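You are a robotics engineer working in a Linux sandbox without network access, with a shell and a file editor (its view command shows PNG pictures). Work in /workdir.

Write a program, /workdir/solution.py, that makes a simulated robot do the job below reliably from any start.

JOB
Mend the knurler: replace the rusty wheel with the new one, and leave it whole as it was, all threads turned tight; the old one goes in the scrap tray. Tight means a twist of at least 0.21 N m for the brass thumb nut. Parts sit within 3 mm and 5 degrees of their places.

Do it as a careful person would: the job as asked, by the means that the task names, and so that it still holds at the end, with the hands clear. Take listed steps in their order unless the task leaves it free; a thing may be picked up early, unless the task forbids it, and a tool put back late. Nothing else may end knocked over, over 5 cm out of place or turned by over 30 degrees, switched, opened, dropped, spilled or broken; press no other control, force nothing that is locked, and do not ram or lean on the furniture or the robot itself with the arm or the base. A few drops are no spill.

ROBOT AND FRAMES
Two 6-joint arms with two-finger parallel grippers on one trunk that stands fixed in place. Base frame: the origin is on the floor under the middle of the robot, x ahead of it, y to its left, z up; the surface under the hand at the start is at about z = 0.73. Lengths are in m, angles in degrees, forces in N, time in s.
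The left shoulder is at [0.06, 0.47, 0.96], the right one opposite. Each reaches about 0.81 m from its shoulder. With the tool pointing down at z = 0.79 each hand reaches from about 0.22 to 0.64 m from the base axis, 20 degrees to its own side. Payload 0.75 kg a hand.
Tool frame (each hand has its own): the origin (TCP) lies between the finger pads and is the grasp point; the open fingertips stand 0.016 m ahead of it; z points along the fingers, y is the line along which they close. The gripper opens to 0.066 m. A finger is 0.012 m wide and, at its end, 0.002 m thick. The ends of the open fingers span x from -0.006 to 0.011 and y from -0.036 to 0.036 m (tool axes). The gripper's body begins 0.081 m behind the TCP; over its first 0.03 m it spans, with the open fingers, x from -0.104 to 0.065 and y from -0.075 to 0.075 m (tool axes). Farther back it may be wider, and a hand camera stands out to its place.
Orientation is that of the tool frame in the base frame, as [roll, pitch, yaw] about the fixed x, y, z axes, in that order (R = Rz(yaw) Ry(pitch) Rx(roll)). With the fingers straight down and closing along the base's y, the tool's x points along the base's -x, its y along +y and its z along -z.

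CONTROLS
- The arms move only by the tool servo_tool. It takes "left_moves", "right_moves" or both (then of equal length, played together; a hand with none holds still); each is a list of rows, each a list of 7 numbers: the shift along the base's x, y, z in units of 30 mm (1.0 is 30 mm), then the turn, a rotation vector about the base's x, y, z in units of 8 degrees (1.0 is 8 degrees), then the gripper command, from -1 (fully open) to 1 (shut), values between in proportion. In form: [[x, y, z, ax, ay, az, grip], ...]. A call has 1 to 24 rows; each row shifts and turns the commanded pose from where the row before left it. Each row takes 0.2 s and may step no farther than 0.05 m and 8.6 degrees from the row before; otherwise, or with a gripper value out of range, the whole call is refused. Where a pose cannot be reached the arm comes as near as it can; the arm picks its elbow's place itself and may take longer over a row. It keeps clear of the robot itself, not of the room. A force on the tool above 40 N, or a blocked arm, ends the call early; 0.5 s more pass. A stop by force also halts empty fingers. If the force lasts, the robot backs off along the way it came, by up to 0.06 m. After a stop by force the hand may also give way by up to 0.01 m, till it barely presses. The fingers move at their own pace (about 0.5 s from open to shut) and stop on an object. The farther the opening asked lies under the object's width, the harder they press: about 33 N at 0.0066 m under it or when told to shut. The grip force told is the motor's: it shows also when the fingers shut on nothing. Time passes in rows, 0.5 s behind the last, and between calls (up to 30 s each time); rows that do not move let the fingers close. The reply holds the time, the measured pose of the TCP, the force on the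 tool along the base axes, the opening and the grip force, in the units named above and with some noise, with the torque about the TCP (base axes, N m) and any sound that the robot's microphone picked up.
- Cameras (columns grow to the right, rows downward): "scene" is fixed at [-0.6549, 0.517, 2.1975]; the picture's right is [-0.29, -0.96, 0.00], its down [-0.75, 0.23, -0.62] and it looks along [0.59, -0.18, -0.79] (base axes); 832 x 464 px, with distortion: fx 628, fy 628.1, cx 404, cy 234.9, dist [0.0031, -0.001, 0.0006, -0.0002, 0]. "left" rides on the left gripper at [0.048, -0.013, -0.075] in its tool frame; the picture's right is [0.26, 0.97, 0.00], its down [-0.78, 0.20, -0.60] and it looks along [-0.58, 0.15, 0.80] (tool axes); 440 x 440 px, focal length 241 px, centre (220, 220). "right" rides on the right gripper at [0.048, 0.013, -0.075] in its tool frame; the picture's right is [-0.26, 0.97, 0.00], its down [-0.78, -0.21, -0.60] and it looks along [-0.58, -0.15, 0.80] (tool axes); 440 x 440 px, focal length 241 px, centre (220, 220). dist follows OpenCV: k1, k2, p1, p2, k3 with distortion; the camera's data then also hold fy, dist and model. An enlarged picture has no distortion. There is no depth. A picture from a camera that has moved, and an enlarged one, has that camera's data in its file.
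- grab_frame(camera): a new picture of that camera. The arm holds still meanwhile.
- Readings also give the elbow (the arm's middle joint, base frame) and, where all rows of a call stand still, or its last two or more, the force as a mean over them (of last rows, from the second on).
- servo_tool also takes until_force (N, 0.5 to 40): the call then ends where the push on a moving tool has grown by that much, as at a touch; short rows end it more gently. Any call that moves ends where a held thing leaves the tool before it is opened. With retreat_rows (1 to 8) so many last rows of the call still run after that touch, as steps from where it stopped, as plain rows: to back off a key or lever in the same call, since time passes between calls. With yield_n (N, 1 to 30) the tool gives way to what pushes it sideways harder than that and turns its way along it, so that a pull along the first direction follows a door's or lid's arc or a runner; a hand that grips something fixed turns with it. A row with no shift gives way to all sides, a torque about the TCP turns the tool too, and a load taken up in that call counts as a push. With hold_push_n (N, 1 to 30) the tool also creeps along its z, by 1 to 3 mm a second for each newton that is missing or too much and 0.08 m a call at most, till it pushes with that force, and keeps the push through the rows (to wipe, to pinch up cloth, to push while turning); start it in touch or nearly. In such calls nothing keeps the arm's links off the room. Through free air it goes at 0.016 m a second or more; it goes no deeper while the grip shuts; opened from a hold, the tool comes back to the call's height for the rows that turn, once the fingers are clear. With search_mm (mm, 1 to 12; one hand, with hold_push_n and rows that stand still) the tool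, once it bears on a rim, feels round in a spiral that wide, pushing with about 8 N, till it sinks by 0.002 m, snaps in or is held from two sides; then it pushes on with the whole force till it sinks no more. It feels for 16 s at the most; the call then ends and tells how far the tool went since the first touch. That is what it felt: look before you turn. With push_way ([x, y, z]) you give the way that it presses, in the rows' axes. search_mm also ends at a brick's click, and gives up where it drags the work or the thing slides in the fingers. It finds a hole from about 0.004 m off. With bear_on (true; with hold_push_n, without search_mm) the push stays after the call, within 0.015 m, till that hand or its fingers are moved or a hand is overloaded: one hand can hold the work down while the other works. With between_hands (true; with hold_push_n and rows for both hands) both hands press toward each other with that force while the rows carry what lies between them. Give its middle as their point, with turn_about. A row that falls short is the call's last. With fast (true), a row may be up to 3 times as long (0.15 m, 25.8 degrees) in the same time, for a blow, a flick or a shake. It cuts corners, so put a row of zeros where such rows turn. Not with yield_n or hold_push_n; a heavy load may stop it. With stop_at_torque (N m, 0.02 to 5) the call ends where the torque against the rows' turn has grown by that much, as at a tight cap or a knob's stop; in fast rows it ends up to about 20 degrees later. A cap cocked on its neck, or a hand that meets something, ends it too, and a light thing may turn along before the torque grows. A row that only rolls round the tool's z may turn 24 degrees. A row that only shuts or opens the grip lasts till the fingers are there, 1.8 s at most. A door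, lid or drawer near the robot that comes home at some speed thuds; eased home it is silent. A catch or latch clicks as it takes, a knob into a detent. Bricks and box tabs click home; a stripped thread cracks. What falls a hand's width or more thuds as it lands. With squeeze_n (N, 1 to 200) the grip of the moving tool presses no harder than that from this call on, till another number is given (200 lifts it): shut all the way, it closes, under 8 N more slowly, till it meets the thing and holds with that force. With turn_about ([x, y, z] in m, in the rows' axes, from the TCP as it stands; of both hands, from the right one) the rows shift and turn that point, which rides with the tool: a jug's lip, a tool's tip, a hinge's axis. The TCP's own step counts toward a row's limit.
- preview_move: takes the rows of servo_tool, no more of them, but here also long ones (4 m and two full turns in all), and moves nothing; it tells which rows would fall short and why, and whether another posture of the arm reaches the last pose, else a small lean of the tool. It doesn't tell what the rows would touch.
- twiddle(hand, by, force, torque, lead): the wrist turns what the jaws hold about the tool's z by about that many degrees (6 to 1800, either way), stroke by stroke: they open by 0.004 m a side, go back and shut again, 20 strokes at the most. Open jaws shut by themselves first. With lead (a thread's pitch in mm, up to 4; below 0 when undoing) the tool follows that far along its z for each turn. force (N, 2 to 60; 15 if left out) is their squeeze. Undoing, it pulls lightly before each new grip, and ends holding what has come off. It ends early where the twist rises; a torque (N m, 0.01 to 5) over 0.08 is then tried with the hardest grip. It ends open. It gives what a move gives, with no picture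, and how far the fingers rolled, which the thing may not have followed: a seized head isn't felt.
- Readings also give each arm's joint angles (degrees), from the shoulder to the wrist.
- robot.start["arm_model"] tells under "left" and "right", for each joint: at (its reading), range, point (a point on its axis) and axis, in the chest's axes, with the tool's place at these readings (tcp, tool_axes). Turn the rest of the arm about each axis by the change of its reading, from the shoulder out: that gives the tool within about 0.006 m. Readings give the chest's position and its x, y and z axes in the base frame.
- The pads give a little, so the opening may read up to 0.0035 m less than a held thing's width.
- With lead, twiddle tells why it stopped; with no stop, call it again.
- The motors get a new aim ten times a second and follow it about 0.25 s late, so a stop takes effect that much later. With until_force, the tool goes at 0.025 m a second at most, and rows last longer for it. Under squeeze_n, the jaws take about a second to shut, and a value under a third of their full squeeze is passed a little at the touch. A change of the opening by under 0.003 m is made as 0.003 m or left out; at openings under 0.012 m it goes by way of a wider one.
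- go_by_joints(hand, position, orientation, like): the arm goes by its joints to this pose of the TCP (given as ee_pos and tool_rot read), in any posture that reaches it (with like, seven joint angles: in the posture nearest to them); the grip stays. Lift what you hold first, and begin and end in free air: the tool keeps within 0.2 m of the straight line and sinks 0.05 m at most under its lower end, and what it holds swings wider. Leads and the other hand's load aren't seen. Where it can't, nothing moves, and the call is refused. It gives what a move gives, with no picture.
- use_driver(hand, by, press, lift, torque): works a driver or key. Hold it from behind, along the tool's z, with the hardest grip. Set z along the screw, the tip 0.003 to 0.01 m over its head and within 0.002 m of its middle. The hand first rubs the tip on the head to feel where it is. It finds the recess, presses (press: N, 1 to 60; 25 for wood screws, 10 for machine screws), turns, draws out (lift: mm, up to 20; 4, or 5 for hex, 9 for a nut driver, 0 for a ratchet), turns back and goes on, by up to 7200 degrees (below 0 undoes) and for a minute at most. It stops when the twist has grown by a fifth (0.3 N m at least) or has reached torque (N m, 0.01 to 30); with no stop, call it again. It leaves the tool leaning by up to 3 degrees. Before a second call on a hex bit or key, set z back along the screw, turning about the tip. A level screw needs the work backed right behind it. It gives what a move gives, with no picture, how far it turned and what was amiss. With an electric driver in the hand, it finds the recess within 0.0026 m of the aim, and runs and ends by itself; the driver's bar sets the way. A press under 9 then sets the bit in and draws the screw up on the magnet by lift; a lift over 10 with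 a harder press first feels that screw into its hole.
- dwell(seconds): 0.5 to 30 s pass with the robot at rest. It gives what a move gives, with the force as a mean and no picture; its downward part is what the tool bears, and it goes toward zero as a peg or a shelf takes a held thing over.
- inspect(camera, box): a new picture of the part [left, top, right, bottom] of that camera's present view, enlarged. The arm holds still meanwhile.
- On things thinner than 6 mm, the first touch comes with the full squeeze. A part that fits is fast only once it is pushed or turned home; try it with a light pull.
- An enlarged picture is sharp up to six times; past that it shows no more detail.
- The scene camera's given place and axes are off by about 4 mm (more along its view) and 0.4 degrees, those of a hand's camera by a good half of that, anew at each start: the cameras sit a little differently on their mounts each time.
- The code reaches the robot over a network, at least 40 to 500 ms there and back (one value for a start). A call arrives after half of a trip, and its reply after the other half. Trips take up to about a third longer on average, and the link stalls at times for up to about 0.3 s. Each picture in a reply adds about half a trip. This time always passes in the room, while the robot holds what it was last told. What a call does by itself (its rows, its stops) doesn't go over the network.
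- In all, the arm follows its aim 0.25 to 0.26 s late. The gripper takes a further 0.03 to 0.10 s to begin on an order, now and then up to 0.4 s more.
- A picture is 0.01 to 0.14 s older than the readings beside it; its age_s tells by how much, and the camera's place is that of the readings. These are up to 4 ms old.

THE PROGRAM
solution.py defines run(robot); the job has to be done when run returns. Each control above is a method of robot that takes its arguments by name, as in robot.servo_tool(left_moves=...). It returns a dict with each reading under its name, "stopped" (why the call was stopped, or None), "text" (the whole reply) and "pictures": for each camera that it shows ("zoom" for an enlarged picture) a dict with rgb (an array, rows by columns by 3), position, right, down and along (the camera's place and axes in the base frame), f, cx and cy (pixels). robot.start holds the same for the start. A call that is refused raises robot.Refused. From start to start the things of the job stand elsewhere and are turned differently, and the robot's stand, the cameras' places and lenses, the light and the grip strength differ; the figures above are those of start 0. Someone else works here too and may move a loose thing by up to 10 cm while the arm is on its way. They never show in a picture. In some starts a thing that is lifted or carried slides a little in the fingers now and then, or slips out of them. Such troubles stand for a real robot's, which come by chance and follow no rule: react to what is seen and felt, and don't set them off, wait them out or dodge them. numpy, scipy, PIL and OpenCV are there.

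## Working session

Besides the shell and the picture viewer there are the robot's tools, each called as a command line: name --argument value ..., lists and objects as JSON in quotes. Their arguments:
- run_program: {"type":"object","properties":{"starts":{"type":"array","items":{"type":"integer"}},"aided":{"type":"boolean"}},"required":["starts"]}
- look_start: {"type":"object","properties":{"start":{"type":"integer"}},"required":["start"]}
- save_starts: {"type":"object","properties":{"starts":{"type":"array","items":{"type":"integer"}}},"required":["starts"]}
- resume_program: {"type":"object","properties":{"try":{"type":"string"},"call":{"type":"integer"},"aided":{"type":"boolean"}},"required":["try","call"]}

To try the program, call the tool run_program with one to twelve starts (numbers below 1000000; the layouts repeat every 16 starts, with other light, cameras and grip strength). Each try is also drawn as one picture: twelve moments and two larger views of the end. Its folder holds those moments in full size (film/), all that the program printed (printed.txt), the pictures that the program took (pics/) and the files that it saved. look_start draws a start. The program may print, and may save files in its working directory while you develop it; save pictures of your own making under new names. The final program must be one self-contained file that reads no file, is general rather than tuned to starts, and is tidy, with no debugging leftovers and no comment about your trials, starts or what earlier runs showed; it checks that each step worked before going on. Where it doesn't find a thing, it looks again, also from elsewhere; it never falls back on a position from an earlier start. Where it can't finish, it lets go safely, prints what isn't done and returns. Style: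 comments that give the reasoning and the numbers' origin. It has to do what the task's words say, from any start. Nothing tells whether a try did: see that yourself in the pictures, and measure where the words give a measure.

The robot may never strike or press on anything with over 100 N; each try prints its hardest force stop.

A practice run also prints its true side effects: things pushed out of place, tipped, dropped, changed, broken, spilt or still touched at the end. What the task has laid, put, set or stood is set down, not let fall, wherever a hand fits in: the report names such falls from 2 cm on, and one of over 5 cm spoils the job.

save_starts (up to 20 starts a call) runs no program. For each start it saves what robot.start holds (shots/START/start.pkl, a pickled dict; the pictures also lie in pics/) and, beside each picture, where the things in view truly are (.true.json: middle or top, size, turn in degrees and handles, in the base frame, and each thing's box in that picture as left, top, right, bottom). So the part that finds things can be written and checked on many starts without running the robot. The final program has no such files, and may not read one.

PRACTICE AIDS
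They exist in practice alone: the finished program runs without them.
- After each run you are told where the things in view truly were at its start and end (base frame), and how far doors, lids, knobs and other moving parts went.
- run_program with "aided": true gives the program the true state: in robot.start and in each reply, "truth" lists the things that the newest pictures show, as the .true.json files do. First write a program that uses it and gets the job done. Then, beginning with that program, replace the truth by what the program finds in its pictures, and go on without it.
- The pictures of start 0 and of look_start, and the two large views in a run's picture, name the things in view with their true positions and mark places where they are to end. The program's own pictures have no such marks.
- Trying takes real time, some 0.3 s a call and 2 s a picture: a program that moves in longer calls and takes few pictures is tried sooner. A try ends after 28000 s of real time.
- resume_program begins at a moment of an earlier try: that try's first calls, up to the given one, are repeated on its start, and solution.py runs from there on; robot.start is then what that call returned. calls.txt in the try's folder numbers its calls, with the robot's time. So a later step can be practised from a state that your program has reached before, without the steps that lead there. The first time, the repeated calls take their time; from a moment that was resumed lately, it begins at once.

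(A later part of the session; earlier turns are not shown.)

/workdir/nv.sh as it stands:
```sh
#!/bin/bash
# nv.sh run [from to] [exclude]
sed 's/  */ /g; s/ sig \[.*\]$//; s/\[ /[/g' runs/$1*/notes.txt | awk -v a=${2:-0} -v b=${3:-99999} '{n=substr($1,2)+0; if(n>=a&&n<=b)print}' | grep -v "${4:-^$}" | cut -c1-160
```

```bash
cd /workdir && cat src/p4_hand.py; cat dev/inject.py dev/logwrap.py
```

```text
# ---------------------------------------------------------------- one arm

class Arm:
    """Kinematics from the robot's arm model; the place of a seventh joint in it is empty."""

    def __init__(self, start, side):
        model, chest = start["arm_model"][side], np.array(start["chest position"])
        self.used = norm(model["axis"], axis=1) > 0.5
        self.zero = np.radians(model["at"])[self.used]
        self.low, self.high = np.radians(model["range"])[self.used].T
        self.axes = unit(np.array(model["axis"])[self.used])
        self.points = np.array(model["point"])[self.used] + chest
        self.tool = pose_of(model["tcp"] + chest, square_up(np.transpose(model["tool_axes"])))
        self.shoulder = self.points[1]
        self.upper, self.fore, self.hand = norm(np.diff([*self.points[[1, 2, 4]], self.tool[:3, 3]], axis=0), axis=1)
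        # The upper arm's slope at the shoulder's stop.
        self.droop = np.arcsin(UP @ turn(self.axes[1] * (self.high - self.zero)[1]) @ unit(self.points[2] - self.shoulder))

    def forward(self, joints):
        """The tool's pose, and how it changes with each joint."""
        pose, axes, points = np.eye(4), [], []
        for axis, point, twist in zip(self.axes, self.points, turn(self.axes * (joints - self.zero)[:, None])):
            axes.append(pose[:3, :3] @ axis)
            points.append(carry(pose, point))
            pose = pose @ pose_of(point - twist @ point, twist)
        pose = pose @ self.tool
        return pose, np.vstack([np.cross(axes, pose[:3, 3] - points).T, np.transpose(axes)])

    def solve(self, goal, joints):
        for _ in range(60):
            pose, slopes = self.forward(joints)
            miss = gap(goal, pose)
            if norm(miss) < 2e-5:
                break
            step = np.linalg.solve(slopes.T @ slopes + 1e-5 * np.eye(6), slopes.T @ miss)
            joints = joints + step * min(1, 0.3 / abs(step).max())
            joints[:5] = np.clip(joints, self.low, self.high)[:5]
        joints = np.r_[joints[:5], wrapped(joints[5])]
        return np.clip(joints, self.low, self.high)


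class Hand:
    """An arm with its gripper and camera. Poses given to it and told by it are true ones: the
    difference from the motors' readings is kept in self.error and measured on the knurler."""

    OPEN = 66 * MM
    # Half of each joint's dead band, measured by rocking the joints, and taken a little small.
    BAND = np.array([0.2, 0.7, 0.4, 0.03, 0.03, 0.03]) * DEG

    def __init__(self, link, side):
        self.link, self.side = link, side
        self.arm = Arm(link.robot.start, side)
        self.blank = View(link.robot.start["pictures"][side])
        # The camera is read at this place in the tool's frame (found by rolling the wrist), but for a
        # shift of a millimetre or so that stays fixed in the base frame.
        place = np.array([47.7, -12.6 if side == "left" else 12.6, -75.2]) * MM
        self.mount = self.camera = pose_of(place, self.read[:3, :3].T @ self.blank.pose[:3, :3])
        self.unshift = self.read @ self.mount @ inverse(self.blank.pose)
        self.roll_sign = np.sign(self.arm.axes[5] @ -self.arm.tool[:3, 2])
        self.error = np.zeros(6)
        self.gains = np.ones(3)
        self.calibrated = self.fixed = False
        self.grip = -1.0
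        # In front of its shoulder and high up, it is clear of the work and of the other hand.
        self.home = pointing([0.27, 0.85 * self.arm.shoulder[1], 1.0], 0)
        # The hands meet high over the middle, facing each other; both rolled alike, their fingers cross.
        facing = np.array([0, -np.sign(self.arm.shoulder[1]), 0])
        self.meeting = turned(pose_of([0.33, 0, 1.05], np.column_stack([UP, np.cross(facing, UP), facing])), 45 * DEG)
        # The commanded joint angles, and how much of them went into the dead bands.
        self.guess_aim(0.0)

    def reading(self, name):
        return self.link.state[f"{self.side}_{name}"]

    @property
    def read(self):
        axes = Rotation.from_euler("xyz", self.reading("tool_rot"), degrees=True).as_matrix()
        return pose_of(self.reading("ee_pos"), axes)

    @property
    def pose(self):
        return nudged(self.read, self.error)

    @property
    def joints(self):
        """The joints' readings are coarser than the tool's, so they only seed the solution."""
        return self.arm.solve(self.read, np.radians(self.reading("joint angles"))[self.arm.used])

    @property
    def width(self):
        return self.reading("width")

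    @property
    def rolled(self):
        """The wrist's roll from the middle of its range, anticlockwise seen from above."""
        return self.roll_sign * self.joints[5]

    def as_read(self, pose):
        return nudged(pose, -self.error)

    def to_spare(self, pose, shifts=0):
        """How much farther the wrist could reach out at this pose, or at shifts from it."""
        arm, pose = self.arm, self.as_read(pose)
        wrist = pose[:3, 3] + shifts - arm.hand * pose[:3, 2] - arm.shoulder
        # Wrist and elbow in the arm's upright plane, with the upper arm pointing as near to the wrist as it can.
        wrist = norm(wrist[..., :2], axis=-1) + 1j * wrist[..., 2]
        elbow = arm.upper * np.exp(1j * np.maximum(np.angle(wrist), arm.droop))
        return arm.fore - abs(wrist - elbow)

    def outward(self, point):
        """The yaw at which the wrist's roll is in the middle of its range."""
        return bearing(point - self.arm.shoulder)

    def off(self, goal, point=(0, 0, 0)):
        """The change that would bring this point of the tool to its place at the goal."""
        return gap(goal @ pose_of(point), self.pose @ pose_of(point))

    # -- moving

    def guess_aim(self, lead):
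        """A stop, a shortfall or a press leaves the command unknown: take it to lead the joints as it did before."""
        self.aim, self.slack, self.unsure = self.joints + lead, np.zeros(6), True

    def go_by_joints(self, goal):
        """Afterwards the command is known exactly."""
        joints = self.arm.solve(self.as_read(goal), self.joints)
        pose = self.arm.forward(joints)[0]
        like = np.zeros(7)
        like[self.arm.used] = np.degrees(joints)
        angles = Rotation.from_matrix(pose[:3, :3]).as_euler("xyz", degrees=True)
        try:
            stopped = self.link.call("go_by_joints", hand=self.side, position=pose[:3, 3].tolist(),
                                     orientation=angles.tolist(), like=like.tolist())["stopped"]
        except self.link.robot.Refused:
            return self.go(goal)
        if stopped:
            self.guess_aim(0.0)
            raise Setback(f"the {self.side} hand was stopped: {stopped}")
        self.aim, self.slack, self.unsure = joints, np.zeros(6), False

    def regain_aim(self):
        """In free air, replace a guessed command by a known one: 10 mm higher, since the arm sags by
        that much, and well within reach."""
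        if self.unsure:
            pose = raised(self.pose, 10 * MM)
            inward = unit((self.arm.shoulder - pose[:3, 3]) * [1, 1, 0])
            self.go_by_joints(pose_of(inward * max(0, 20 * MM - self.to_spare(pose))) @ pose)

    def rows_for(self, change, pace, turning):
        """Rows that change the joints by this much, with the tool on a straight line. A joint only
        follows once its command has crossed the dead band, so that part is added. At the band's edge
        it would creep on, so the command of one that is to rest goes to the middle."""
        moving = abs(change) > 0.25 * self.BAND
        slack = moving * np.sign(change) * self.BAND
        start = self.aim
        self.aim = np.clip(start + moving * change + slack - self.slack, self.arm.low + DEG, self.arm.high - DEG)
        self.slack = slack
        first, last = (self.arm.forward(joints)[0][:3, 3] for joints in (start, self.aim))
        count = max(1, int(np.ceil(norm(last - first) / pace)), int(abs(self.aim - start)[5] / (30 * DEG)))
        while True:
            poses = [pose_of(first + share * (last - first), self.arm.forward(start + share * (self.aim - start))[0][:3, :3])
                     for share in np.linspace(0, 1, count + 1)]
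            steps = np.array([gap(after, before) for before, after in zip(poses, poses[1:])])
            widest = norm(steps[:, 3:], axis=1).max()
            if widest <= turning:
                return [[*row, self.grip] for row in (steps / np.repeat([30 * MM, 8 * DEG], 3)).tolist()]
            count = int(np.ceil(count * widest / turning))

    def drive(self, change, width=None, pace=30 * MM, turning=8 * DEG, **options):
        """Set the fingers, then change the joints by this much. Tells whether a torque stopped it."""
        rows, lead = [], self.aim - self.joints
        # The long rows of a roll, and the row that waits for the fingers, may do nothing else.
        if width is not None or not change[:5].any():
            rows = self.rows_for(np.zeros(6), pace, turning)
        if width is not None:
            self.grip = float(np.clip(1 - 2 * width / self.OPEN, -1, 1))
            rows.append([0.0] * 6 + [self.grip])
        if change.any():
            rows += self.rows_for(change, pace, turning)
        for first in range(0, len(rows), 24):
            moves = {f"{self.side}_moves": rows[first:first + 24]}
            reply = self.link.call("servo_tool", **moves, **options)
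            stopped = reply["stopped"]
            if stopped or "out of reach" in reply["text"]:
                self.guess_aim(lead)
                if stopped and "torque" not in stopped:
                    raise Setback(f"the {self.side} hand was stopped: {stopped}")
                return bool(stopped)
        return False

    def set_width(self, width):
        self.drive(np.zeros(6), width)

    def go(self, goal, **options):
        """One move to the goal, good to a few millimetres."""
        joints = self.joints
        self.drive(self.arm.solve(self.as_read(goal), joints) - joints, **options)

    def rise(self, height, **options):
        self.go(raised(self.pose, height), **options)

    def roll(self, angle, **options):
        """Turn the wrist alone, in the long rows that a pure roll may have."""
        return self.drive(np.array([0, 0, 0, 0, 0, self.roll_sign * angle]), **{"turning": 22 * DEG, **options})

    def creep(self, goal, point, height=1 * MM):
        """A fine step. Shoulder and elbow stick, so they only set the height, and the wrist swings
        the point into place as long as that tilts the tool by no more than 1.2 degrees."""
        miss, joints = self.off(goal, point), self.joints
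        pose, slopes = self.arm.forward(joints)
        slopes[:3] += np.cross(slopes[3:].T, pose[:3, :3] @ point).T
        change = np.zeros(6)
        if abs(miss[2]) > height:
            change = self.arm.solve(raised(pose, miss[2]), joints) - joints
        # The wrist scatters by about 0.7 mm a move, so a little less than the whole miss is asked.
        swing = 0.85 * np.linalg.solve(slopes[[0, 1, 5], 3:], miss[[0, 1, 5]])
        if norm(miss[3:5] - slopes[3:5, 3:] @ swing) > 1.2 * DEG:
            self.go(goal, pace=8 * MM)
        else:
            self.drive(change + np.r_[0, 0, 0, swing], pace=8 * MM)

    def settle(self, goal, point, across, height, yaw, steps=6):
        """Creep until the point is this near to its place, or the steps are used up."""
        for _ in range(steps):
            miss = self.off(goal, point)
            if norm(miss[:2]) < across and abs(miss[2]) < height and abs(miss[5]) < yaw:
                return
            self.creep(goal, point, height)

    def press(self, force, depth=0.0, **options):
        """Sink till the tool bears this force, or by about depth: it goes 3 mm a row in free air."""
        rows = {f"{self.side}_moves": [[0.0] * 6 + [self.grip]] * (3 + int(depth / (3 * MM)))}
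        lead = self.aim - self.joints
        self.link.call("servo_tool", **rows, hold_push_n=force, push_way=[0, 0, -1], **options)
        note('press', force, options, str(self.link.state['stopped'])[:60], self.reading('wrist_force'), self.width)
        self.guess_aim(lead)

    def gives(self):
        """Try what the fingers hold with a pull of about 20 N. The arm is the softer the farther it
        reaches: 4 N a mm at 0.25 m from the shoulder, 1.3 N at 0.55 m. A free thing follows by a
        third of the way or more, and friction then reads as 5 N at most."""
        before = self.pose[2, 3]
        pull = 0.024 * norm((self.pose[:3, 3] - self.arm.shoulder)[:2])
        self.rise(pull, pace=4 * MM)
        note('pull', pull / MM, (self.pose[2, 3] - before) / pull, self.reading('wrist_force'), self.width)
        return (self.pose[2, 3] - before) / pull > -self.reading("wrist_force")[2] / 22

    # -- seeing

    def would_see(self, pose):
        """The camera's field at this tool pose, with the fingers as they are."""
        return self.blank.placed(self.camera).without(Gripper(self.width).hulls()).placed(pose @ self.camera)

    def look(self, points=None):
        """A picture, enlarged to the part that holds these points if any are given."""
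        if points is None:
            picture = self.link.call("grab_frame", camera=self.side)["pictures"][self.side]
        else:
            picture = self.link.enlarge(self.side, self.blank.placed(self.pose @ self.camera), points)
        view = View(picture, self.gains)
        view.hand, view.read = self, self.unshift @ view.pose @ inverse(self.mount)
        return self.corrected(view.placed(self.camera).without(Gripper(self.width).hulls()))

    def corrected(self, view):
        return view.placed(nudged(view.read, self.error) @ self.camera)

    def learn(self, view):
        """Take the error from a view whose true pose is known."""
        self.error, self.fixed = gap(view.pose @ inverse(self.camera), view.read), True

    def balance(self):
        """Take out the camera's colour cast. In the middle of the table the wood is warmer than paper
        and steel, and commoner than any other warm colour."""
        view = self.look()
        pixels = view.pixels(np.stack(np.meshgrid(np.linspace(0.2, 0.5, 40), np.linspace(-0.2, 0.25, 60), TABLE), -1)[:, :, 0])
        seen = np.stack(against_wood(view, pixels), -1)[view.shows(pixels)]
        seen = seen[seen[:, 2] > -1]
        if len(seen) > 100:
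            warmth = seen[:, 0] - seen[:, 1]
            seen = seen[warmth > np.median(warmth) - 0.05]
            alike = norm((seen[:, None] - seen[::10]) / [0.04, 0.04, 0.25], axis=-1) < 1
            red, blue, light = np.median(seen[alike[:, alike.sum(0).argmax()]], 0)
            self.gains /= np.exp(np.array([red, 0, blue]) - (red + blue) / 3 + light)
        note('balance', self.side, len(seen), self.gains)

    def calibrate(self):
        """The camera sits a little off its given place: find where, from the fingertips."""
        fingers = Gripper(self.width)
        views = [self.look(carry(self.pose, tip + np.array([[-13, -13, 0], [13, 13, 0]]) * MM)).placed(self.camera)
                 for tip in fingers.both([0, 3, 10])]
        for view in views:
            view.covered[:] = 0
        start = np.mean([slide(view, fingers, np.eye(4), 7 * MM) for view in views], 0)
        found = fit(views, fingers, np.eye(4), spread(3, 3, 0.15, 0.15), start, reach=3 * MM)
        note('calibrate', self.side, found.share, mmdeg(gap(found.pose, np.eye(4))))
        if found.share > 0.6:
            self.camera, self.calibrated = inverse(found.pose) @ self.camera, True


class Link:
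    """The robot, with its latest readings."""

    def __init__(self, robot):
        self.robot, self.state = robot, robot.start

    def call(self, control, **arguments):
        reply = getattr(self.robot, control)(**arguments)
        if "left_ee_pos" in reply:
            self.state = reply
        return reply

    def enlarge(self, camera, whole, points):
        """An enlarged picture round the points; whole is the camera's full view."""
        pixels = np.clip(whole.pixels(points), 0, whole.size)
        low, high = pixels.min(0), pixels.max(0)
        size = whole.size * np.clip(((high - low) / whole.size).max(), 1 / 6, 1)
        corner = np.clip((low + high - size) / 2, 0, whole.size - size)
        edges = [int(value) for value in (*corner, *(corner + size))]
        return self.call("inspect", camera=camera, box=edges)["pictures"]["zoom"]

# ---- practice only: let held things fall now and then
_JOB=[None]; _N=[0]; _RNG=[None]
_init=Job.__init__
def _i(self,robot):
    _init(self,robot); _JOB[0]=self; _N[0]=0; _RNG[0]=np.random.default_rng(int(abs(robot.start['left_ee_pos'][0])*1e4+abs(robot.start['right_ee_pos'][1])*1e6))
Job.__init__=_i
_call=Link.call
def _c(self,control,**k):
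    job=_JOB[0]; rng=_RNG[0]
    if control=='servo_tool' and len(k)==1 and _N[0]<5:
        (key,rows),=k.items(); side=key.split('_')[0]
        held=[t for t in job.bench.things if t.hand is not None and t.hand.side==side]
        R=np.array(rows)
        if held and R[:,6].min()>0.99 and norm(R[:,:3].sum(0))>1.3 and held[0].hand.pose[2,3]<0.9 and rng.random()<0.2:
            at=int(rng.integers(0,len(rows)))+1; t=held[0]
            rows=[list(r) for r in rows[:min(at+1,23)]]; w=t.hand.width
            for r in rows[max(at-1,0):]: r[6]=float(np.clip(1-2*(w+5*MM)/t.hand.OPEN,-1,1))
            _call(self,control,**{key:rows}); _call(self,'dwell',seconds=1.0)
            r=_call(self,control,**{key:[[0,0,0,0,0,0,1.0]]}); _N[0]+=1
            note('INJECT',t.name,carry(inverse(job.bench.frame),t.pose[:3,3])/MM,t.hand.width)
            return {**r,'stopped':'injected drop'}
    return _call(self,control,**k)
Link.call=_c


# ---- development logging
import pickle as _pickle, traceback as _tb, time as _time, os as _os
from PIL import Image as _Image
def mmdeg(v): return np.r_[v[:3]/MM,v[3:]/DEG]
_RESUME=None
class _Rec:
    def __init__(s,robot):
        s._r=robot; s.start=robot.start; s.Refused=robot.Refused; s.log=[]; s.old=[]; s.live=not hasattr(type(robot),'replay')
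        if _RESUME and s.live:
            s.start,old=_pickle.load(open(f'/workdir/runs/{_RESUME[0]}/log.pkl','rb')); s.old=old[:_RESUME[1]]
    def __getattr__(s,n):
        def f(**k):
            if len(s.log)<len(s.old):
                m,kk,r=s.old[len(s.log)]; assert m==n,(len(s.log),m,n); s.log.append((m,kk,r))
                if 'refused' in r: raise s.Refused(r['refused'])
                return {**r,'pictures':{a:{**b,'rgb':cv2.imdecode(b['png'],1)} for a,b in r.get('pictures',{}).items()}}
            try: r=getattr(s._r,n)(**k)
            except s.Refused as e:
                s.log.append((n,k,{'refused':str(e)})); note('REFUSED',str(e)[:200]); raise
            s.log.append((n,k,{**r,'pictures':{a:{**{x:y for x,y in b.items() if x!='rgb'},'png':cv2.imencode('.png',b['rgb'])[1] if s.live else None} for a,b in r.get('pictures',{}).items()}})); return r
        return f
_NOTES=[]; _REC=[None]
def note(*a):
    with np.printoptions(precision=2,suppress=True,linewidth=200):
        _NOTES.append('[%d] '%(len(_REC[0].log) if _REC[0] else 0)+' '.join(('%.4g'%x if isinstance(x,float) else str(x)) for x in a))
_run=run
def run(robot):
    t0=_time.time()
    rec=_REC[0]=_Rec(robot)
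    try: _run(rec)
    except Exception:
        note(_tb.format_exc()); print(_tb.format_exc()[-400:])
    finally:
        note('real %.0f s'%(_time.time()-t0),'cpu %.0f'%_time.process_time(),'clock',[r.get('clock') for n,k,r in rec.log][-1:])
        if rec.live:
            _pickle.dump((rec.start,rec.log),open('log.pkl','wb')); open('notes.txt','w').write('\n'.join(_NOTES)+'\n')
```

```bash
cd /workdir && ./nv.sh 042_start338 | grep -n "INJECT\|SETBACK\|GAVE" | head -40
```

```text
61:[123] INJECT the rusty wheel [161.22 -75.62 110.41] 0
62:[123] SETBACK the right hand was stopped: injected drop
84:[153] SETBACK something is under the rusty wheel
90:[160] SETBACK something is under the rusty wheel
96:[167] SETBACK something is under the rusty wheel
102:[174] SETBACK something is under the rusty wheel
108:[181] SETBACK something is under the rusty wheel
112:[189] INJECT the rusty wheel [160.41 -79.92 48.06] 0
113:[189] SETBACK the right hand was stopped: injected drop
124:[209] SETBACK something is under the rusty wheel
125:[209] GAVE UP too much went wrong with the rusty wheel Traceback (most recent call last):
```

```bash
cd /workdir && ./nv.sh 042_start338 100 220; ls runs/042_start338*/ runs/042_start338*/film
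```

```text
[100] grip the bridge left 0.0316 [-0.52 0. 0.67 0. -0.02 0. ] 33.1
[101] lifted 0.0316 [0.8 -0.71 8.02 -0.62 -1.05 -0.36] [0.0, -0.2, -4.3]
[105] held the bridge 0.8455 200 [-0.53 0.06 -0.57 -0.38 0.2 0.04]
[107] press 4 {} None [-1.1, 2.1, 5.0] 0.0316
[107] down the bridge [0.63 2.72 0.47 -0.09 -0.15 0.26]
[110] leg the rusty wheel right 5.526 lean 16 True take 60 put [163.76 -77.25 0.24] 15
[113] fix right False True 0.7536 192 err [-2.86 8.53 3.37 3.32 -2.79 1.58]
[118] grip the rusty wheel right 0.0476 [-1.34 -0. -0.81 0. -0.42 0. ] 32.1
[119] lifted 0.0476 [2.05 1.36 10.63 1.21 -0.75 -0.56] [5.1, 5.5, -6.1]
[123] INJECT the rusty wheel [161.22 -75.62 110.41] 0
[123] SETBACK the right hand was stopped: injected drop
[127] fix right True False 0.4966 64 err [-2.86 8.53 3.37 3.32 -2.79 1.58]
[128] check the rusty wheel RustyWheel 0.1205 16 [-8.43 -12.63 -0.19 -0.03 0.04 0.03]
[129] check the rusty wheel RustyWheel 0.04154 6 [8.82 6.15 0.68 -0. 0. 0. ]
[130] check the rusty wheel RustyWheel 0.1343 12 [9.95 -0.99 0.67 0.01 0.01 0. ]
[131] check the rusty wheel RustyWheel 0.1244 20 [-1.12 3.5 -0.54 0. 0.04 -0. ]
[132] check the rusty wheel RustyWheel 0.1197 14 [5.51 -1.48 3.86 -0.02 -0.13 0.17]
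[133] check the rusty wheel RustyWheel 0.1635 19 [-6.31 0.88 -1.45 -0.01 0. 0. ]
[134] check the rusty wheel RustyWheel 0.2203 32 [11.51 -1.02 4.91 0.03 0.05 2.4 ]
[136] fix right True True 0.7897 225 err [-1.65 6.27 0. 3.04 -3.47 1.5 ]
[137] check the rusty wheel RustyWheel 0.1821 21 [4.56 -8.08 0.04 0.01 -0.01 -0.01]
[138] check the rusty wheel RustyWheel 0.2179 27 [-6.22 -5.37 3.2 0.01 -0.05 0.19]
[139] check the rusty wheel RustyWheel 0.05131 7 [0.76 8.67 0.45 -0.02 -0.02 -0. ]
[140] check the rusty wheel RustyWheel 0.6453 76 [0.68 -5.16 26.49 -6.84 -11.42 4.75]
[140] leg the rusty wheel right 0.9824 lean 0 True take -30 put [163.76 -77.25 0.24] 15
[143] check the rusty wheel RustyWheel 0.7879 91 [-7.43 5.65 2.36 5.86 10.95 -0. ]
[147] grip the rusty wheel right 0.0474 [0.17 0. 0.46 0. -0.88 0. ] 32.4
[148] lifted 0.0474 [0.51 1.71 3.4 0.53 -0.29 0.15] [2.2, 2.8, -6.4]
[150] check the scrap tray Tray 0.7222 115 [-2.63 1.63 0.29 -0.02 -0.05 -0.01]
[151] held the rusty wheel 0.638 67 [1.2 1.26 3.92 0.05 0.04 0. ]
[153] press 4 {} None [0.0, -0.3, 3.2] 0.0474
[153] down the rusty wheel [-0.04 0.85 12.82 0.14 -0.44 0.4 ]
[153] SETBACK something is under the rusty wheel
[155] leg the rusty wheel right 0.1976 lean 0.8403 True take None put [162.09 -79.85 0.53] 30
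[157] check the scrap tray Tray 0.5567 91 [-0.6 -1. -0.1 0. -0.02 -0.36]
[158] held the rusty wheel 0.6967 73 [-0.03 0.17 -0.04 -0.18 -0.16 -0. ]
[160] press 4 {} None [0.5, -0.1, 2.6] 0.0474
[160] down the rusty wheel [1.6 1.9 13. 0.22 -0.23 0.51]
[160] SETBACK something is under the rusty wheel
[162] leg the rusty wheel right 0.2786 lean 1.006 True take None put [163.08 -80.47 0.43] 15
[164] check the scrap tray Tray 0.5905 98 [-2.11 -0.57 0.08 0. -0.04 0.12]
[165] held the rusty wheel 0.6876 73 [-0.19 0.01 0.06 -0.1 -0.46 -0. ]
[167] press 4 {} None [0.4, 1.7, 1.8] 0.0474
[167] down the rusty wheel [-0.49 -0.76 12.78 0.2 -0.22 -0.2 ]
[167] SETBACK something is under the rusty wheel
[169] leg the rusty wheel right 0.2971 lean 1.473 True take None put [163.62 -82.59 0.51] 15
[171] check the scrap tray Tray 0.6022 92 [-0.17 -0.38 0.54 -0.01 -0.04 -0.01]
[172] held the rusty wheel 0.6233 66 [-0.1 0.03 -0.09 -0.07 -0.37 -0. ]
[174] press 4 {} None [0.1, 0.1, 1.8] 0.0474
[174] down the rusty wheel [0.48 1.6 12.9 0.41 -0.33 -0.16]
[174] SETBACK something is under the rusty wheel
[176] leg the rusty wheel right 0.3069 lean 1.849 True take None put [163.99 -82.77 1.05] 15
[178] check the scrap tray Tray 0.5684 89 [-0.04 0.15 -0.35 0. -0.01 0.03]
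[179] held the rusty wheel 0.6614 70 [-0.02 0.01 -0.01 -0.05 -0.08 -0. ]
[181] press 4 {} None [0.9, 1.7, 2.7] 0.0474
[181] down the rusty wheel [2.63 1.36 12.38 0.26 -0.36 -0.1 ]
[181] SETBACK something is under the rusty wheel
[183] leg the rusty wheel right 0.3179 lean 1.939 True take None put [163.84 -82.8 0.7 ] 15
[185] check the scrap tray Tray 0.602 94 [-0.24 -0.34 0.23 -0.01 -0.03 -0.03]
[186] held the rusty wheel 0.6306 67 [-0.14 -0. 0.03 -0.04 -0.31 -0. ]
[189] INJECT the rusty wheel [160.41 -79.92 48.06] 0
[189] SETBACK the right hand was stopped: injected drop
[194] fix right True False 0.7094 79 err [-1.65 6.27 0. 3.04 -3.47 1.5 ]
[195] check the rusty wheel RustyWheel 0.7871 92 [-4.1 -4.26 -2.77 -0.3 -0.01 -3.56]
[195] leg the rusty wheel right 0.4516 lean 0 True take 45 put [164.17 -83.04 0.93] 15
[198] check the rusty wheel RustyWheel 0.8129 94 [2.32 -3.08 -25.08 -0.7 0.12 -0.66]
[203] grip the rusty wheel right 0.0461 [-1.24 0. -0.18 0. -1.5 0. ] 29.2
[204] lifted 0.0461 [3.47 3. 4.3 1.55 -0.84 0.41] [-0.1, -0.1, -6.2]
[206] check the scrap tray Tray 0.63 99 [1.73 1.16 -0.5 -0. -0.02 -0.73]
[207] held the rusty wheel 0.2192 30 [1.81 1.56 4.47 0.08 -2.49 0.01]
[209] press 4 {} None [-0.8, 0.7, 4.7] 0.0461
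[209] down the rusty wheel [0.93 1.86 19.32 0.35 0.11 -0.15]
[209] SETBACK something is under the rusty wheel
[209] GAVE UP too much went wrong with the rusty wheel Traceback (most recent call last):
[209] leg the rusty wheel right 0.1612 lean 1.499 True take None put [70.14 -150.93 0. ] 75
[214] held the rusty wheel 0.2174 29 [2.87 1.31 5.01 0.05 -1.47 0.01]
[220] real 475 s cpu 12 clock [341.9]
runs/042_start338/:
calls.txt
film
film.png
log.pkl
notes.txt
pics
printed.txt
solution.py

runs/042_start338/film:
00_0s.png
01_20s.png
02_46s.png
03_65s.png
04_89s.png
05_106s.png
06_134s.png
07_163s.png
08_207s.png
09_244s.png
10_303s.png
11_342s.png
```

```bash
cd /workdir && cat t21.py | head -30; cat runs/042_start338/printed.txt; INJ=1 SRC=old/src_042 python3 t21.py 042_start338 4 0.8 127 136 140 143 150 151 157 185 195 198 206 207
```

```text
exec(open('dev/h2.py').read())
run=sys.argv[1]; calls=[int(c) for c in sys.argv[4:]]
job,V=replay(run,max(calls)+1)
ims=[]
for c in calls:
    v=V[c]; b=v.bench
    kn=Knurler([(s,carry(inverse(b.frame),p[:3,3])) for n,s,p,se,h in v.things if se])
    loose=[(s,p) for n,s,p,se,h in v.things if not se]
    ims.append(overlay(v,[(kn,b.frame)]+loose,float(sys.argv[3]),loose))
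save(ims,int(sys.argv[2]))
Stopped: too much went wrong with the rusty wheel. Not done: lay the rusty wheel in the tray, put in the new wheel, put back the bridge, screw on the first thumb nut, screw on the second thumb nut.
Trying again: the right hand was stopped: injected drop
Trying again: something is under the rusty wheel
Trying again: something is under the rusty wheel
Trying again: something is under the rusty wheel
Trying again: something is under the rusty wheel
Trying again: something is under the rusty wheel
Trying again: the right hand was stopped: injected drop
replay ended: End('end') 208
```

View /workdir/pics/m.png

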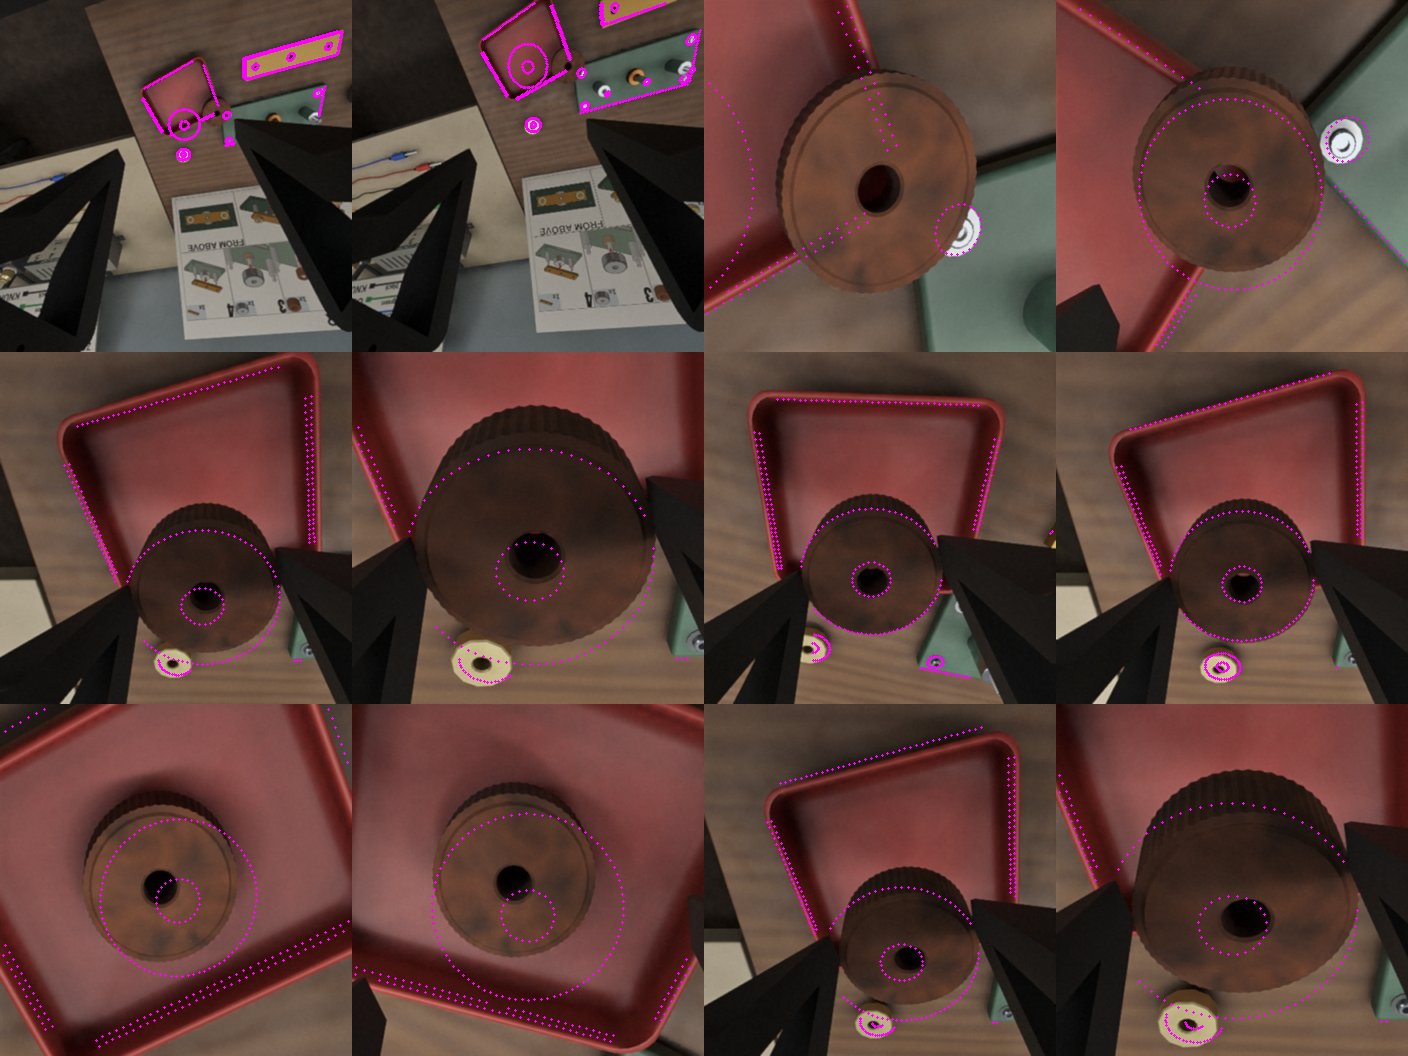

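```bash
cd /workdir && cat src/p3_shapes.py
```

```text
# ---------------------------------------------------------------- the things

TABLE = 0.73
# The sizes were measured in enlarged pictures. The knurler's frame has its origin on the table
# under the axle, x along the bridge and z up; a thing's frame lies in the middle of its underside.
STUDS = (-58 * MM, 58 * MM)
STUD_TOP, AXLE_TOP = 67.5 * MM, 63 * MM
WHEEL_SEAT, BRIDGE_SEAT, NUT_SEAT = 28 * MM, 51 * MM, 61 * MM
# The studs are M8, and stand 6 mm deep in a nut.
PITCH, THREAD = 1.25 * MM, 6 * MM
TIGHT = 0.21
FINGERTIP = 16 * MM
# The fingers' middle lies this far along the tool's x from the wrist's axis (seen by rolling the wrist).
PAD_OFF = 3.4 * MM


class Shape:
    """A shape has solids and edges(eye). One that is sought also has body (its outline), looks(tone),
    which tells how well a colour suits its top, and sure (the share of its edges that has to fit).
    A part has width (between the fingers), low (the fingertips' height over its underside), pad (its
    middle along the tool's x), aside (how far from its middle it is held) and entry (the height at
    which it meets its pegs)."""
    solids, true_to, sure, aside = (), 0.1 * MM, 0.4, 0.0


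def sides_of(half):
    """A rectangle's four sides, as their two ends and the way out."""
    corners = np.array([[1, -1, 0], [1, 1, 0], [-1, 1, 0], [-1, -1, 0]]) * [*half[:2], 0]
    for start, end in zip(corners, np.roll(corners, -1, 0)):
        yield start, end, unit(start + end)


class Nut(Shape):
    # It is held on the wrist's axis, so that rolling the wrist turns it in place.
    height, width, low, pad, entry = 16 * MM, 29 * MM, 6 * MM, 0.0, STUD_TOP
    rim = height
    body = cylinder(15 * MM, 0, height)
    solids = [body]

    def edges(self, eye):
        # The hole's chamfer, from 4.2 to 4.95 mm, may look as light as the face or as dark as the bore.
        return [ring_edge("bright", UP * self.rim, 13.97 * MM), ring_edge("dark", UP * self.height, 4.6 * MM, 0.25)]

    def looks(self, tone):
        # Its face mirrors the lamps, or else shows as dull brass.
        return over(-tone.red, 0.07) * np.maximum(over(tone.light, 0.45, 0.08), over(-tone.blue, -0.02))


class UpturnedNut(Nut):
    """A nut that has landed on its face, with its collar up."""
    rim, low = 10 * MM, 2 * MM
    solids = [cylinder(15 * MM, 0, rim), cylinder(8.6 * MM, 0, Nut.height)]


class OfferedNut(Nut):
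    """A nut that is held out sideways mirrors no lamp, so it is known by its outline alone."""
    solids, true_to = (), 0.25 * MM

    def edges(self, eye):
        # On the camera's side the outline is the rear edge of the 10 mm rim, elsewhere its front edge.
        ring = ring_edge("brass", UP * (self.rim - 0.7 * MM), 14.8 * MM)
        return [ring._replace(points=ring.points - np.outer(ring.out @ eye > 15 * MM, 8.6 * MM * UP))]


class Bridge(Shape):
    # The wheel's rim stands out 1 mm under it, so the fingertips must not reach past its underside.
    height, width, low, pad, entry = 10 * MM, 32 * MM, 2 * MM, PAD_OFF, STUD_TOP
    body = box(75 * MM, 16 * MM, 0, height)
    solids = [body]

    def edges(self, eye):
        top = UP * self.height
        edges = [ring_edge("any", top, 5.2 * MM)] + [ring_edge("any", top + [x, 0, 0], 4.4 * MM) for x in STUDS]
        for start, end, out in sides_of(self.body.half):
            side_shows = (eye - start) @ out / eye[2]
            if side_shows < 0:
                edges.append(line_edge("yellow", start + top, end + top, out))
            elif side_shows > 0.1:
                edges.append(line_edge("yellow top", start + top, end + top, out))
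                edges.append(line_edge("yellow", start, end, out, 0.5))
        return edges

    def looks(self, tone):
        return over(-tone.blue, 0.2) * over(-abs(tone.red), -0.17) * over(tone.light, 0)


class BridgeOnEdge(Bridge):
    """A bridge that has landed on its long side. Should it stand against the knurler, the fingers
    still find room above the base and between the wheel and a post."""
    height, width, low, aside = 32 * MM, 10 * MM, 19 * MM, 33 * MM
    body = box(75 * MM, 5 * MM, 0, height)
    solids, sure = [body], 0.65

    def edges(self, eye):
        """Its foot lies in deep shade, so only its light top is used, with as many points on an end as on a side."""
        top = UP * self.height
        return [line_edge("yellow top", start + top, end + top, out, step=norm(end - start) / 36)
                for start, end, out in sides_of(self.body.half)]


class Wheel(Shape):
    # The pads sink between its teeth, so it reads 1.5 mm narrower than it is.
    height, width, low, pad, entry = 22 * MM, 46.5 * MM, 5 * MM, PAD_OFF, AXLE_TOP
    body = cylinder(24 * MM, 0, height)
    solids = [body]

    def edges(self, eye):
        # The face mirrors the room, so it may be lighter or darker than its chamfers.
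        return [ring_edge("any", UP * self.height, radius * MM) for radius in (21.25, 5.9)]

    def looks(self, tone):
        return over(tone.light, 0.3, 0.08) * over(tone.blue, 0.07)


class RustyWheel(Wheel):
    def looks(self, tone):
        return over(-tone.light, 0.2, 0.08) * over(tone.red, 0.0)


class Tray(Shape):
    height, floor, true_to, sure = 30 * MM, 4 * MM, 0.6 * MM, 0.33
    body = box(50 * MM, 60 * MM, 0, height)
    solids = [box(*np.array(wall) * MM) for side in (-1, 1)
              for wall in ((2.5, 60, 0, 30, side * 47.5, 0), (50, 2.5, 0, 30, 0, side * 57.5))]

    def edges(self, eye):
        """Its rim is a light bead, 2.4 mm wide, over shaded walls; the corners are rounded."""
        edges = []
        for start, end, out in sides_of(self.body.half - 0.8 * MM):
            ends = np.array([start, end]) + np.outer([12 * MM, -12 * MM], unit(end - start)) + UP * 29.5 * MM
            outside_shows = (eye - start) @ out / eye[2]
            if outside_shows < 0.05:
                edges.append(line_edge("red", *ends, out, step=2.5 * MM))
            if outside_shows < -0.1:
                edges.append(line_edge("bright", *(ends - 2.4 * MM * out), -out, step=2.5 * MM))
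            if outside_shows > 0.1:
                edges.append(line_edge("bright", *ends, out, step=2.5 * MM))
        return edges

    def looks(self, tone):
        return over(tone.red, 0.2)


class Knurler(Shape):
    """The fixed base with its pegs, together with the parts that are known to sit on it."""
    fixed = ([box(95 * MM, 40 * MM, 0, 13.5 * MM), cylinder(12 * MM, 0, WHEEL_SEAT), cylinder(5 * MM, 0, AXLE_TOP)]
             + [cylinder(radius * MM, 0, top, x) for x in STUDS for radius, top in ((10, BRIDGE_SEAT), (4, STUD_TOP))])

    def __init__(self, seated=()):
        self.seated = list(seated)
        self.solids = self.fixed + [shape.body._replace(middle=shape.body.middle + seat) for shape, seat in self.seated]

    def edges(self, eye):
        edges = [ring_edge("any", UP * AXLE_TOP, 3.58 * MM)]
        edges += [ring_edge("any", [x, 0, STUD_TOP], 3 * MM) for x in STUDS]
        edges += [ring_edge("washer", np.array([x, y, 15.3]) * MM, 6.36 * MM) for x in (-83, 83) for y in (-28, 28)]
        # The base's rim is rounded by 2 mm; where its dark side shows, the outline is not used.
        for start, end, out in sides_of(np.array([93, 38]) * MM):
            start, end = start + UP * 12 * MM, end + UP * 12 * MM
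            if (eye - start) @ out < 0:
                graze = unit(np.cross(end - start, eye - start))
                graze *= 2 * MM * np.sign(graze @ out)
                edges.append(line_edge("green", start + graze, end + graze, out, 0.3, 2.5 * MM))
        for shape, seat in self.seated:
            if not isinstance(shape, RustyWheel):
                edges += [edge._replace(points=edge.points + seat) for edge in shape.edges(eye - seat)]
        return edges


class Deck(Shape):
    """The robot's own deck in the base frame, measured with a hand's camera. It overhangs the table,
    but the arm keeps out from under it."""
    body = box(0.18, 0.6, TABLE, 0.84)
    solids = [body]


class Gripper(Shape):
    """The gripper in the tool's frame; its fingers were measured in enlarged pictures."""

    def __init__(self, width):
        self.width = width

    def both(self, points):
        points = np.array(points) * MM + [PAD_OFF, self.width / 2, 0]
        return [points * [1, side, 1] for side in (-1, 1)]

    def edges(self, eye):
        ends = self.both([[3.9, 0, 16], [-3.9, 0, 16], [-5.3, 0.15, 14.5], [-12.7, 2.2, -6],
                          [5.1, 3.3, 14.5], [9.8, 11.1, -6]])
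        outs = np.array([[0, -1, 0], [-1, -1, 0], [1, 1, 0]])
        return [line_edge("dark", *points[2 * k:2 * k + 2], outs[k] * [1, side, 1], step=0.6 * MM)
                for side, points in zip((-1, 1), ends) for k in range(3)]

    def blades(self):
        """Points on the two tapered blades, from the tips to the knuckles."""
        tip = [[x, y, 16.7] for x in (-5.5, 0, 5.5) for y in (-0.5, 3.5)]
        root = [[x, y, -46] for x in (-28, -3, 21) for y in (-0.5, 29)]
        return self.both(np.linspace(tip, root, 8).reshape(-1, 3))

    def hulls(self):
        """Convex pieces that hold what the camera sees of the fingers."""
        return self.blades() + self.both([[x, y, z] for x in (-20, 20) for y in (0, 34) for z in (-42, -62)])

    def outline(self):
        """The points that could meet something: blades, camera housing and body."""
        housing = box(17 * MM, 30 * MM, -85 * MM, -51 * MM, 48 * MM)
        body = np.array([[x, y, -81] for x in range(-105, 66, 17) for y in (-75, 0, 75)]) * MM
        return np.vstack([*self.blades(), rim_of(housing)[16:], body])


class Thing:
    """A part or the tray, and where it is: in a hand, on its seat in the knurler, or loose. Of its
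    forms the first is the right way up, and shape is the present one."""

    def __init__(self, name, forms, seat=None):
        self.name, self.forms, self.shape = name, forms, forms[0]
        self.seat = None if seat is None else np.array(seat, float)
        self.seated, self.hand, self.place = False, None, None

    @property
    def pose(self):
        return self.place if self.hand is None else self.hand.pose @ self.place

    def rests(self, pose, seated=False):
        self.seated, self.hand, self.place = seated, None, pose

    def held(self, hand, pose_in_tool):
        self.seated, self.hand, self.place = False, hand, pose_in_tool
```

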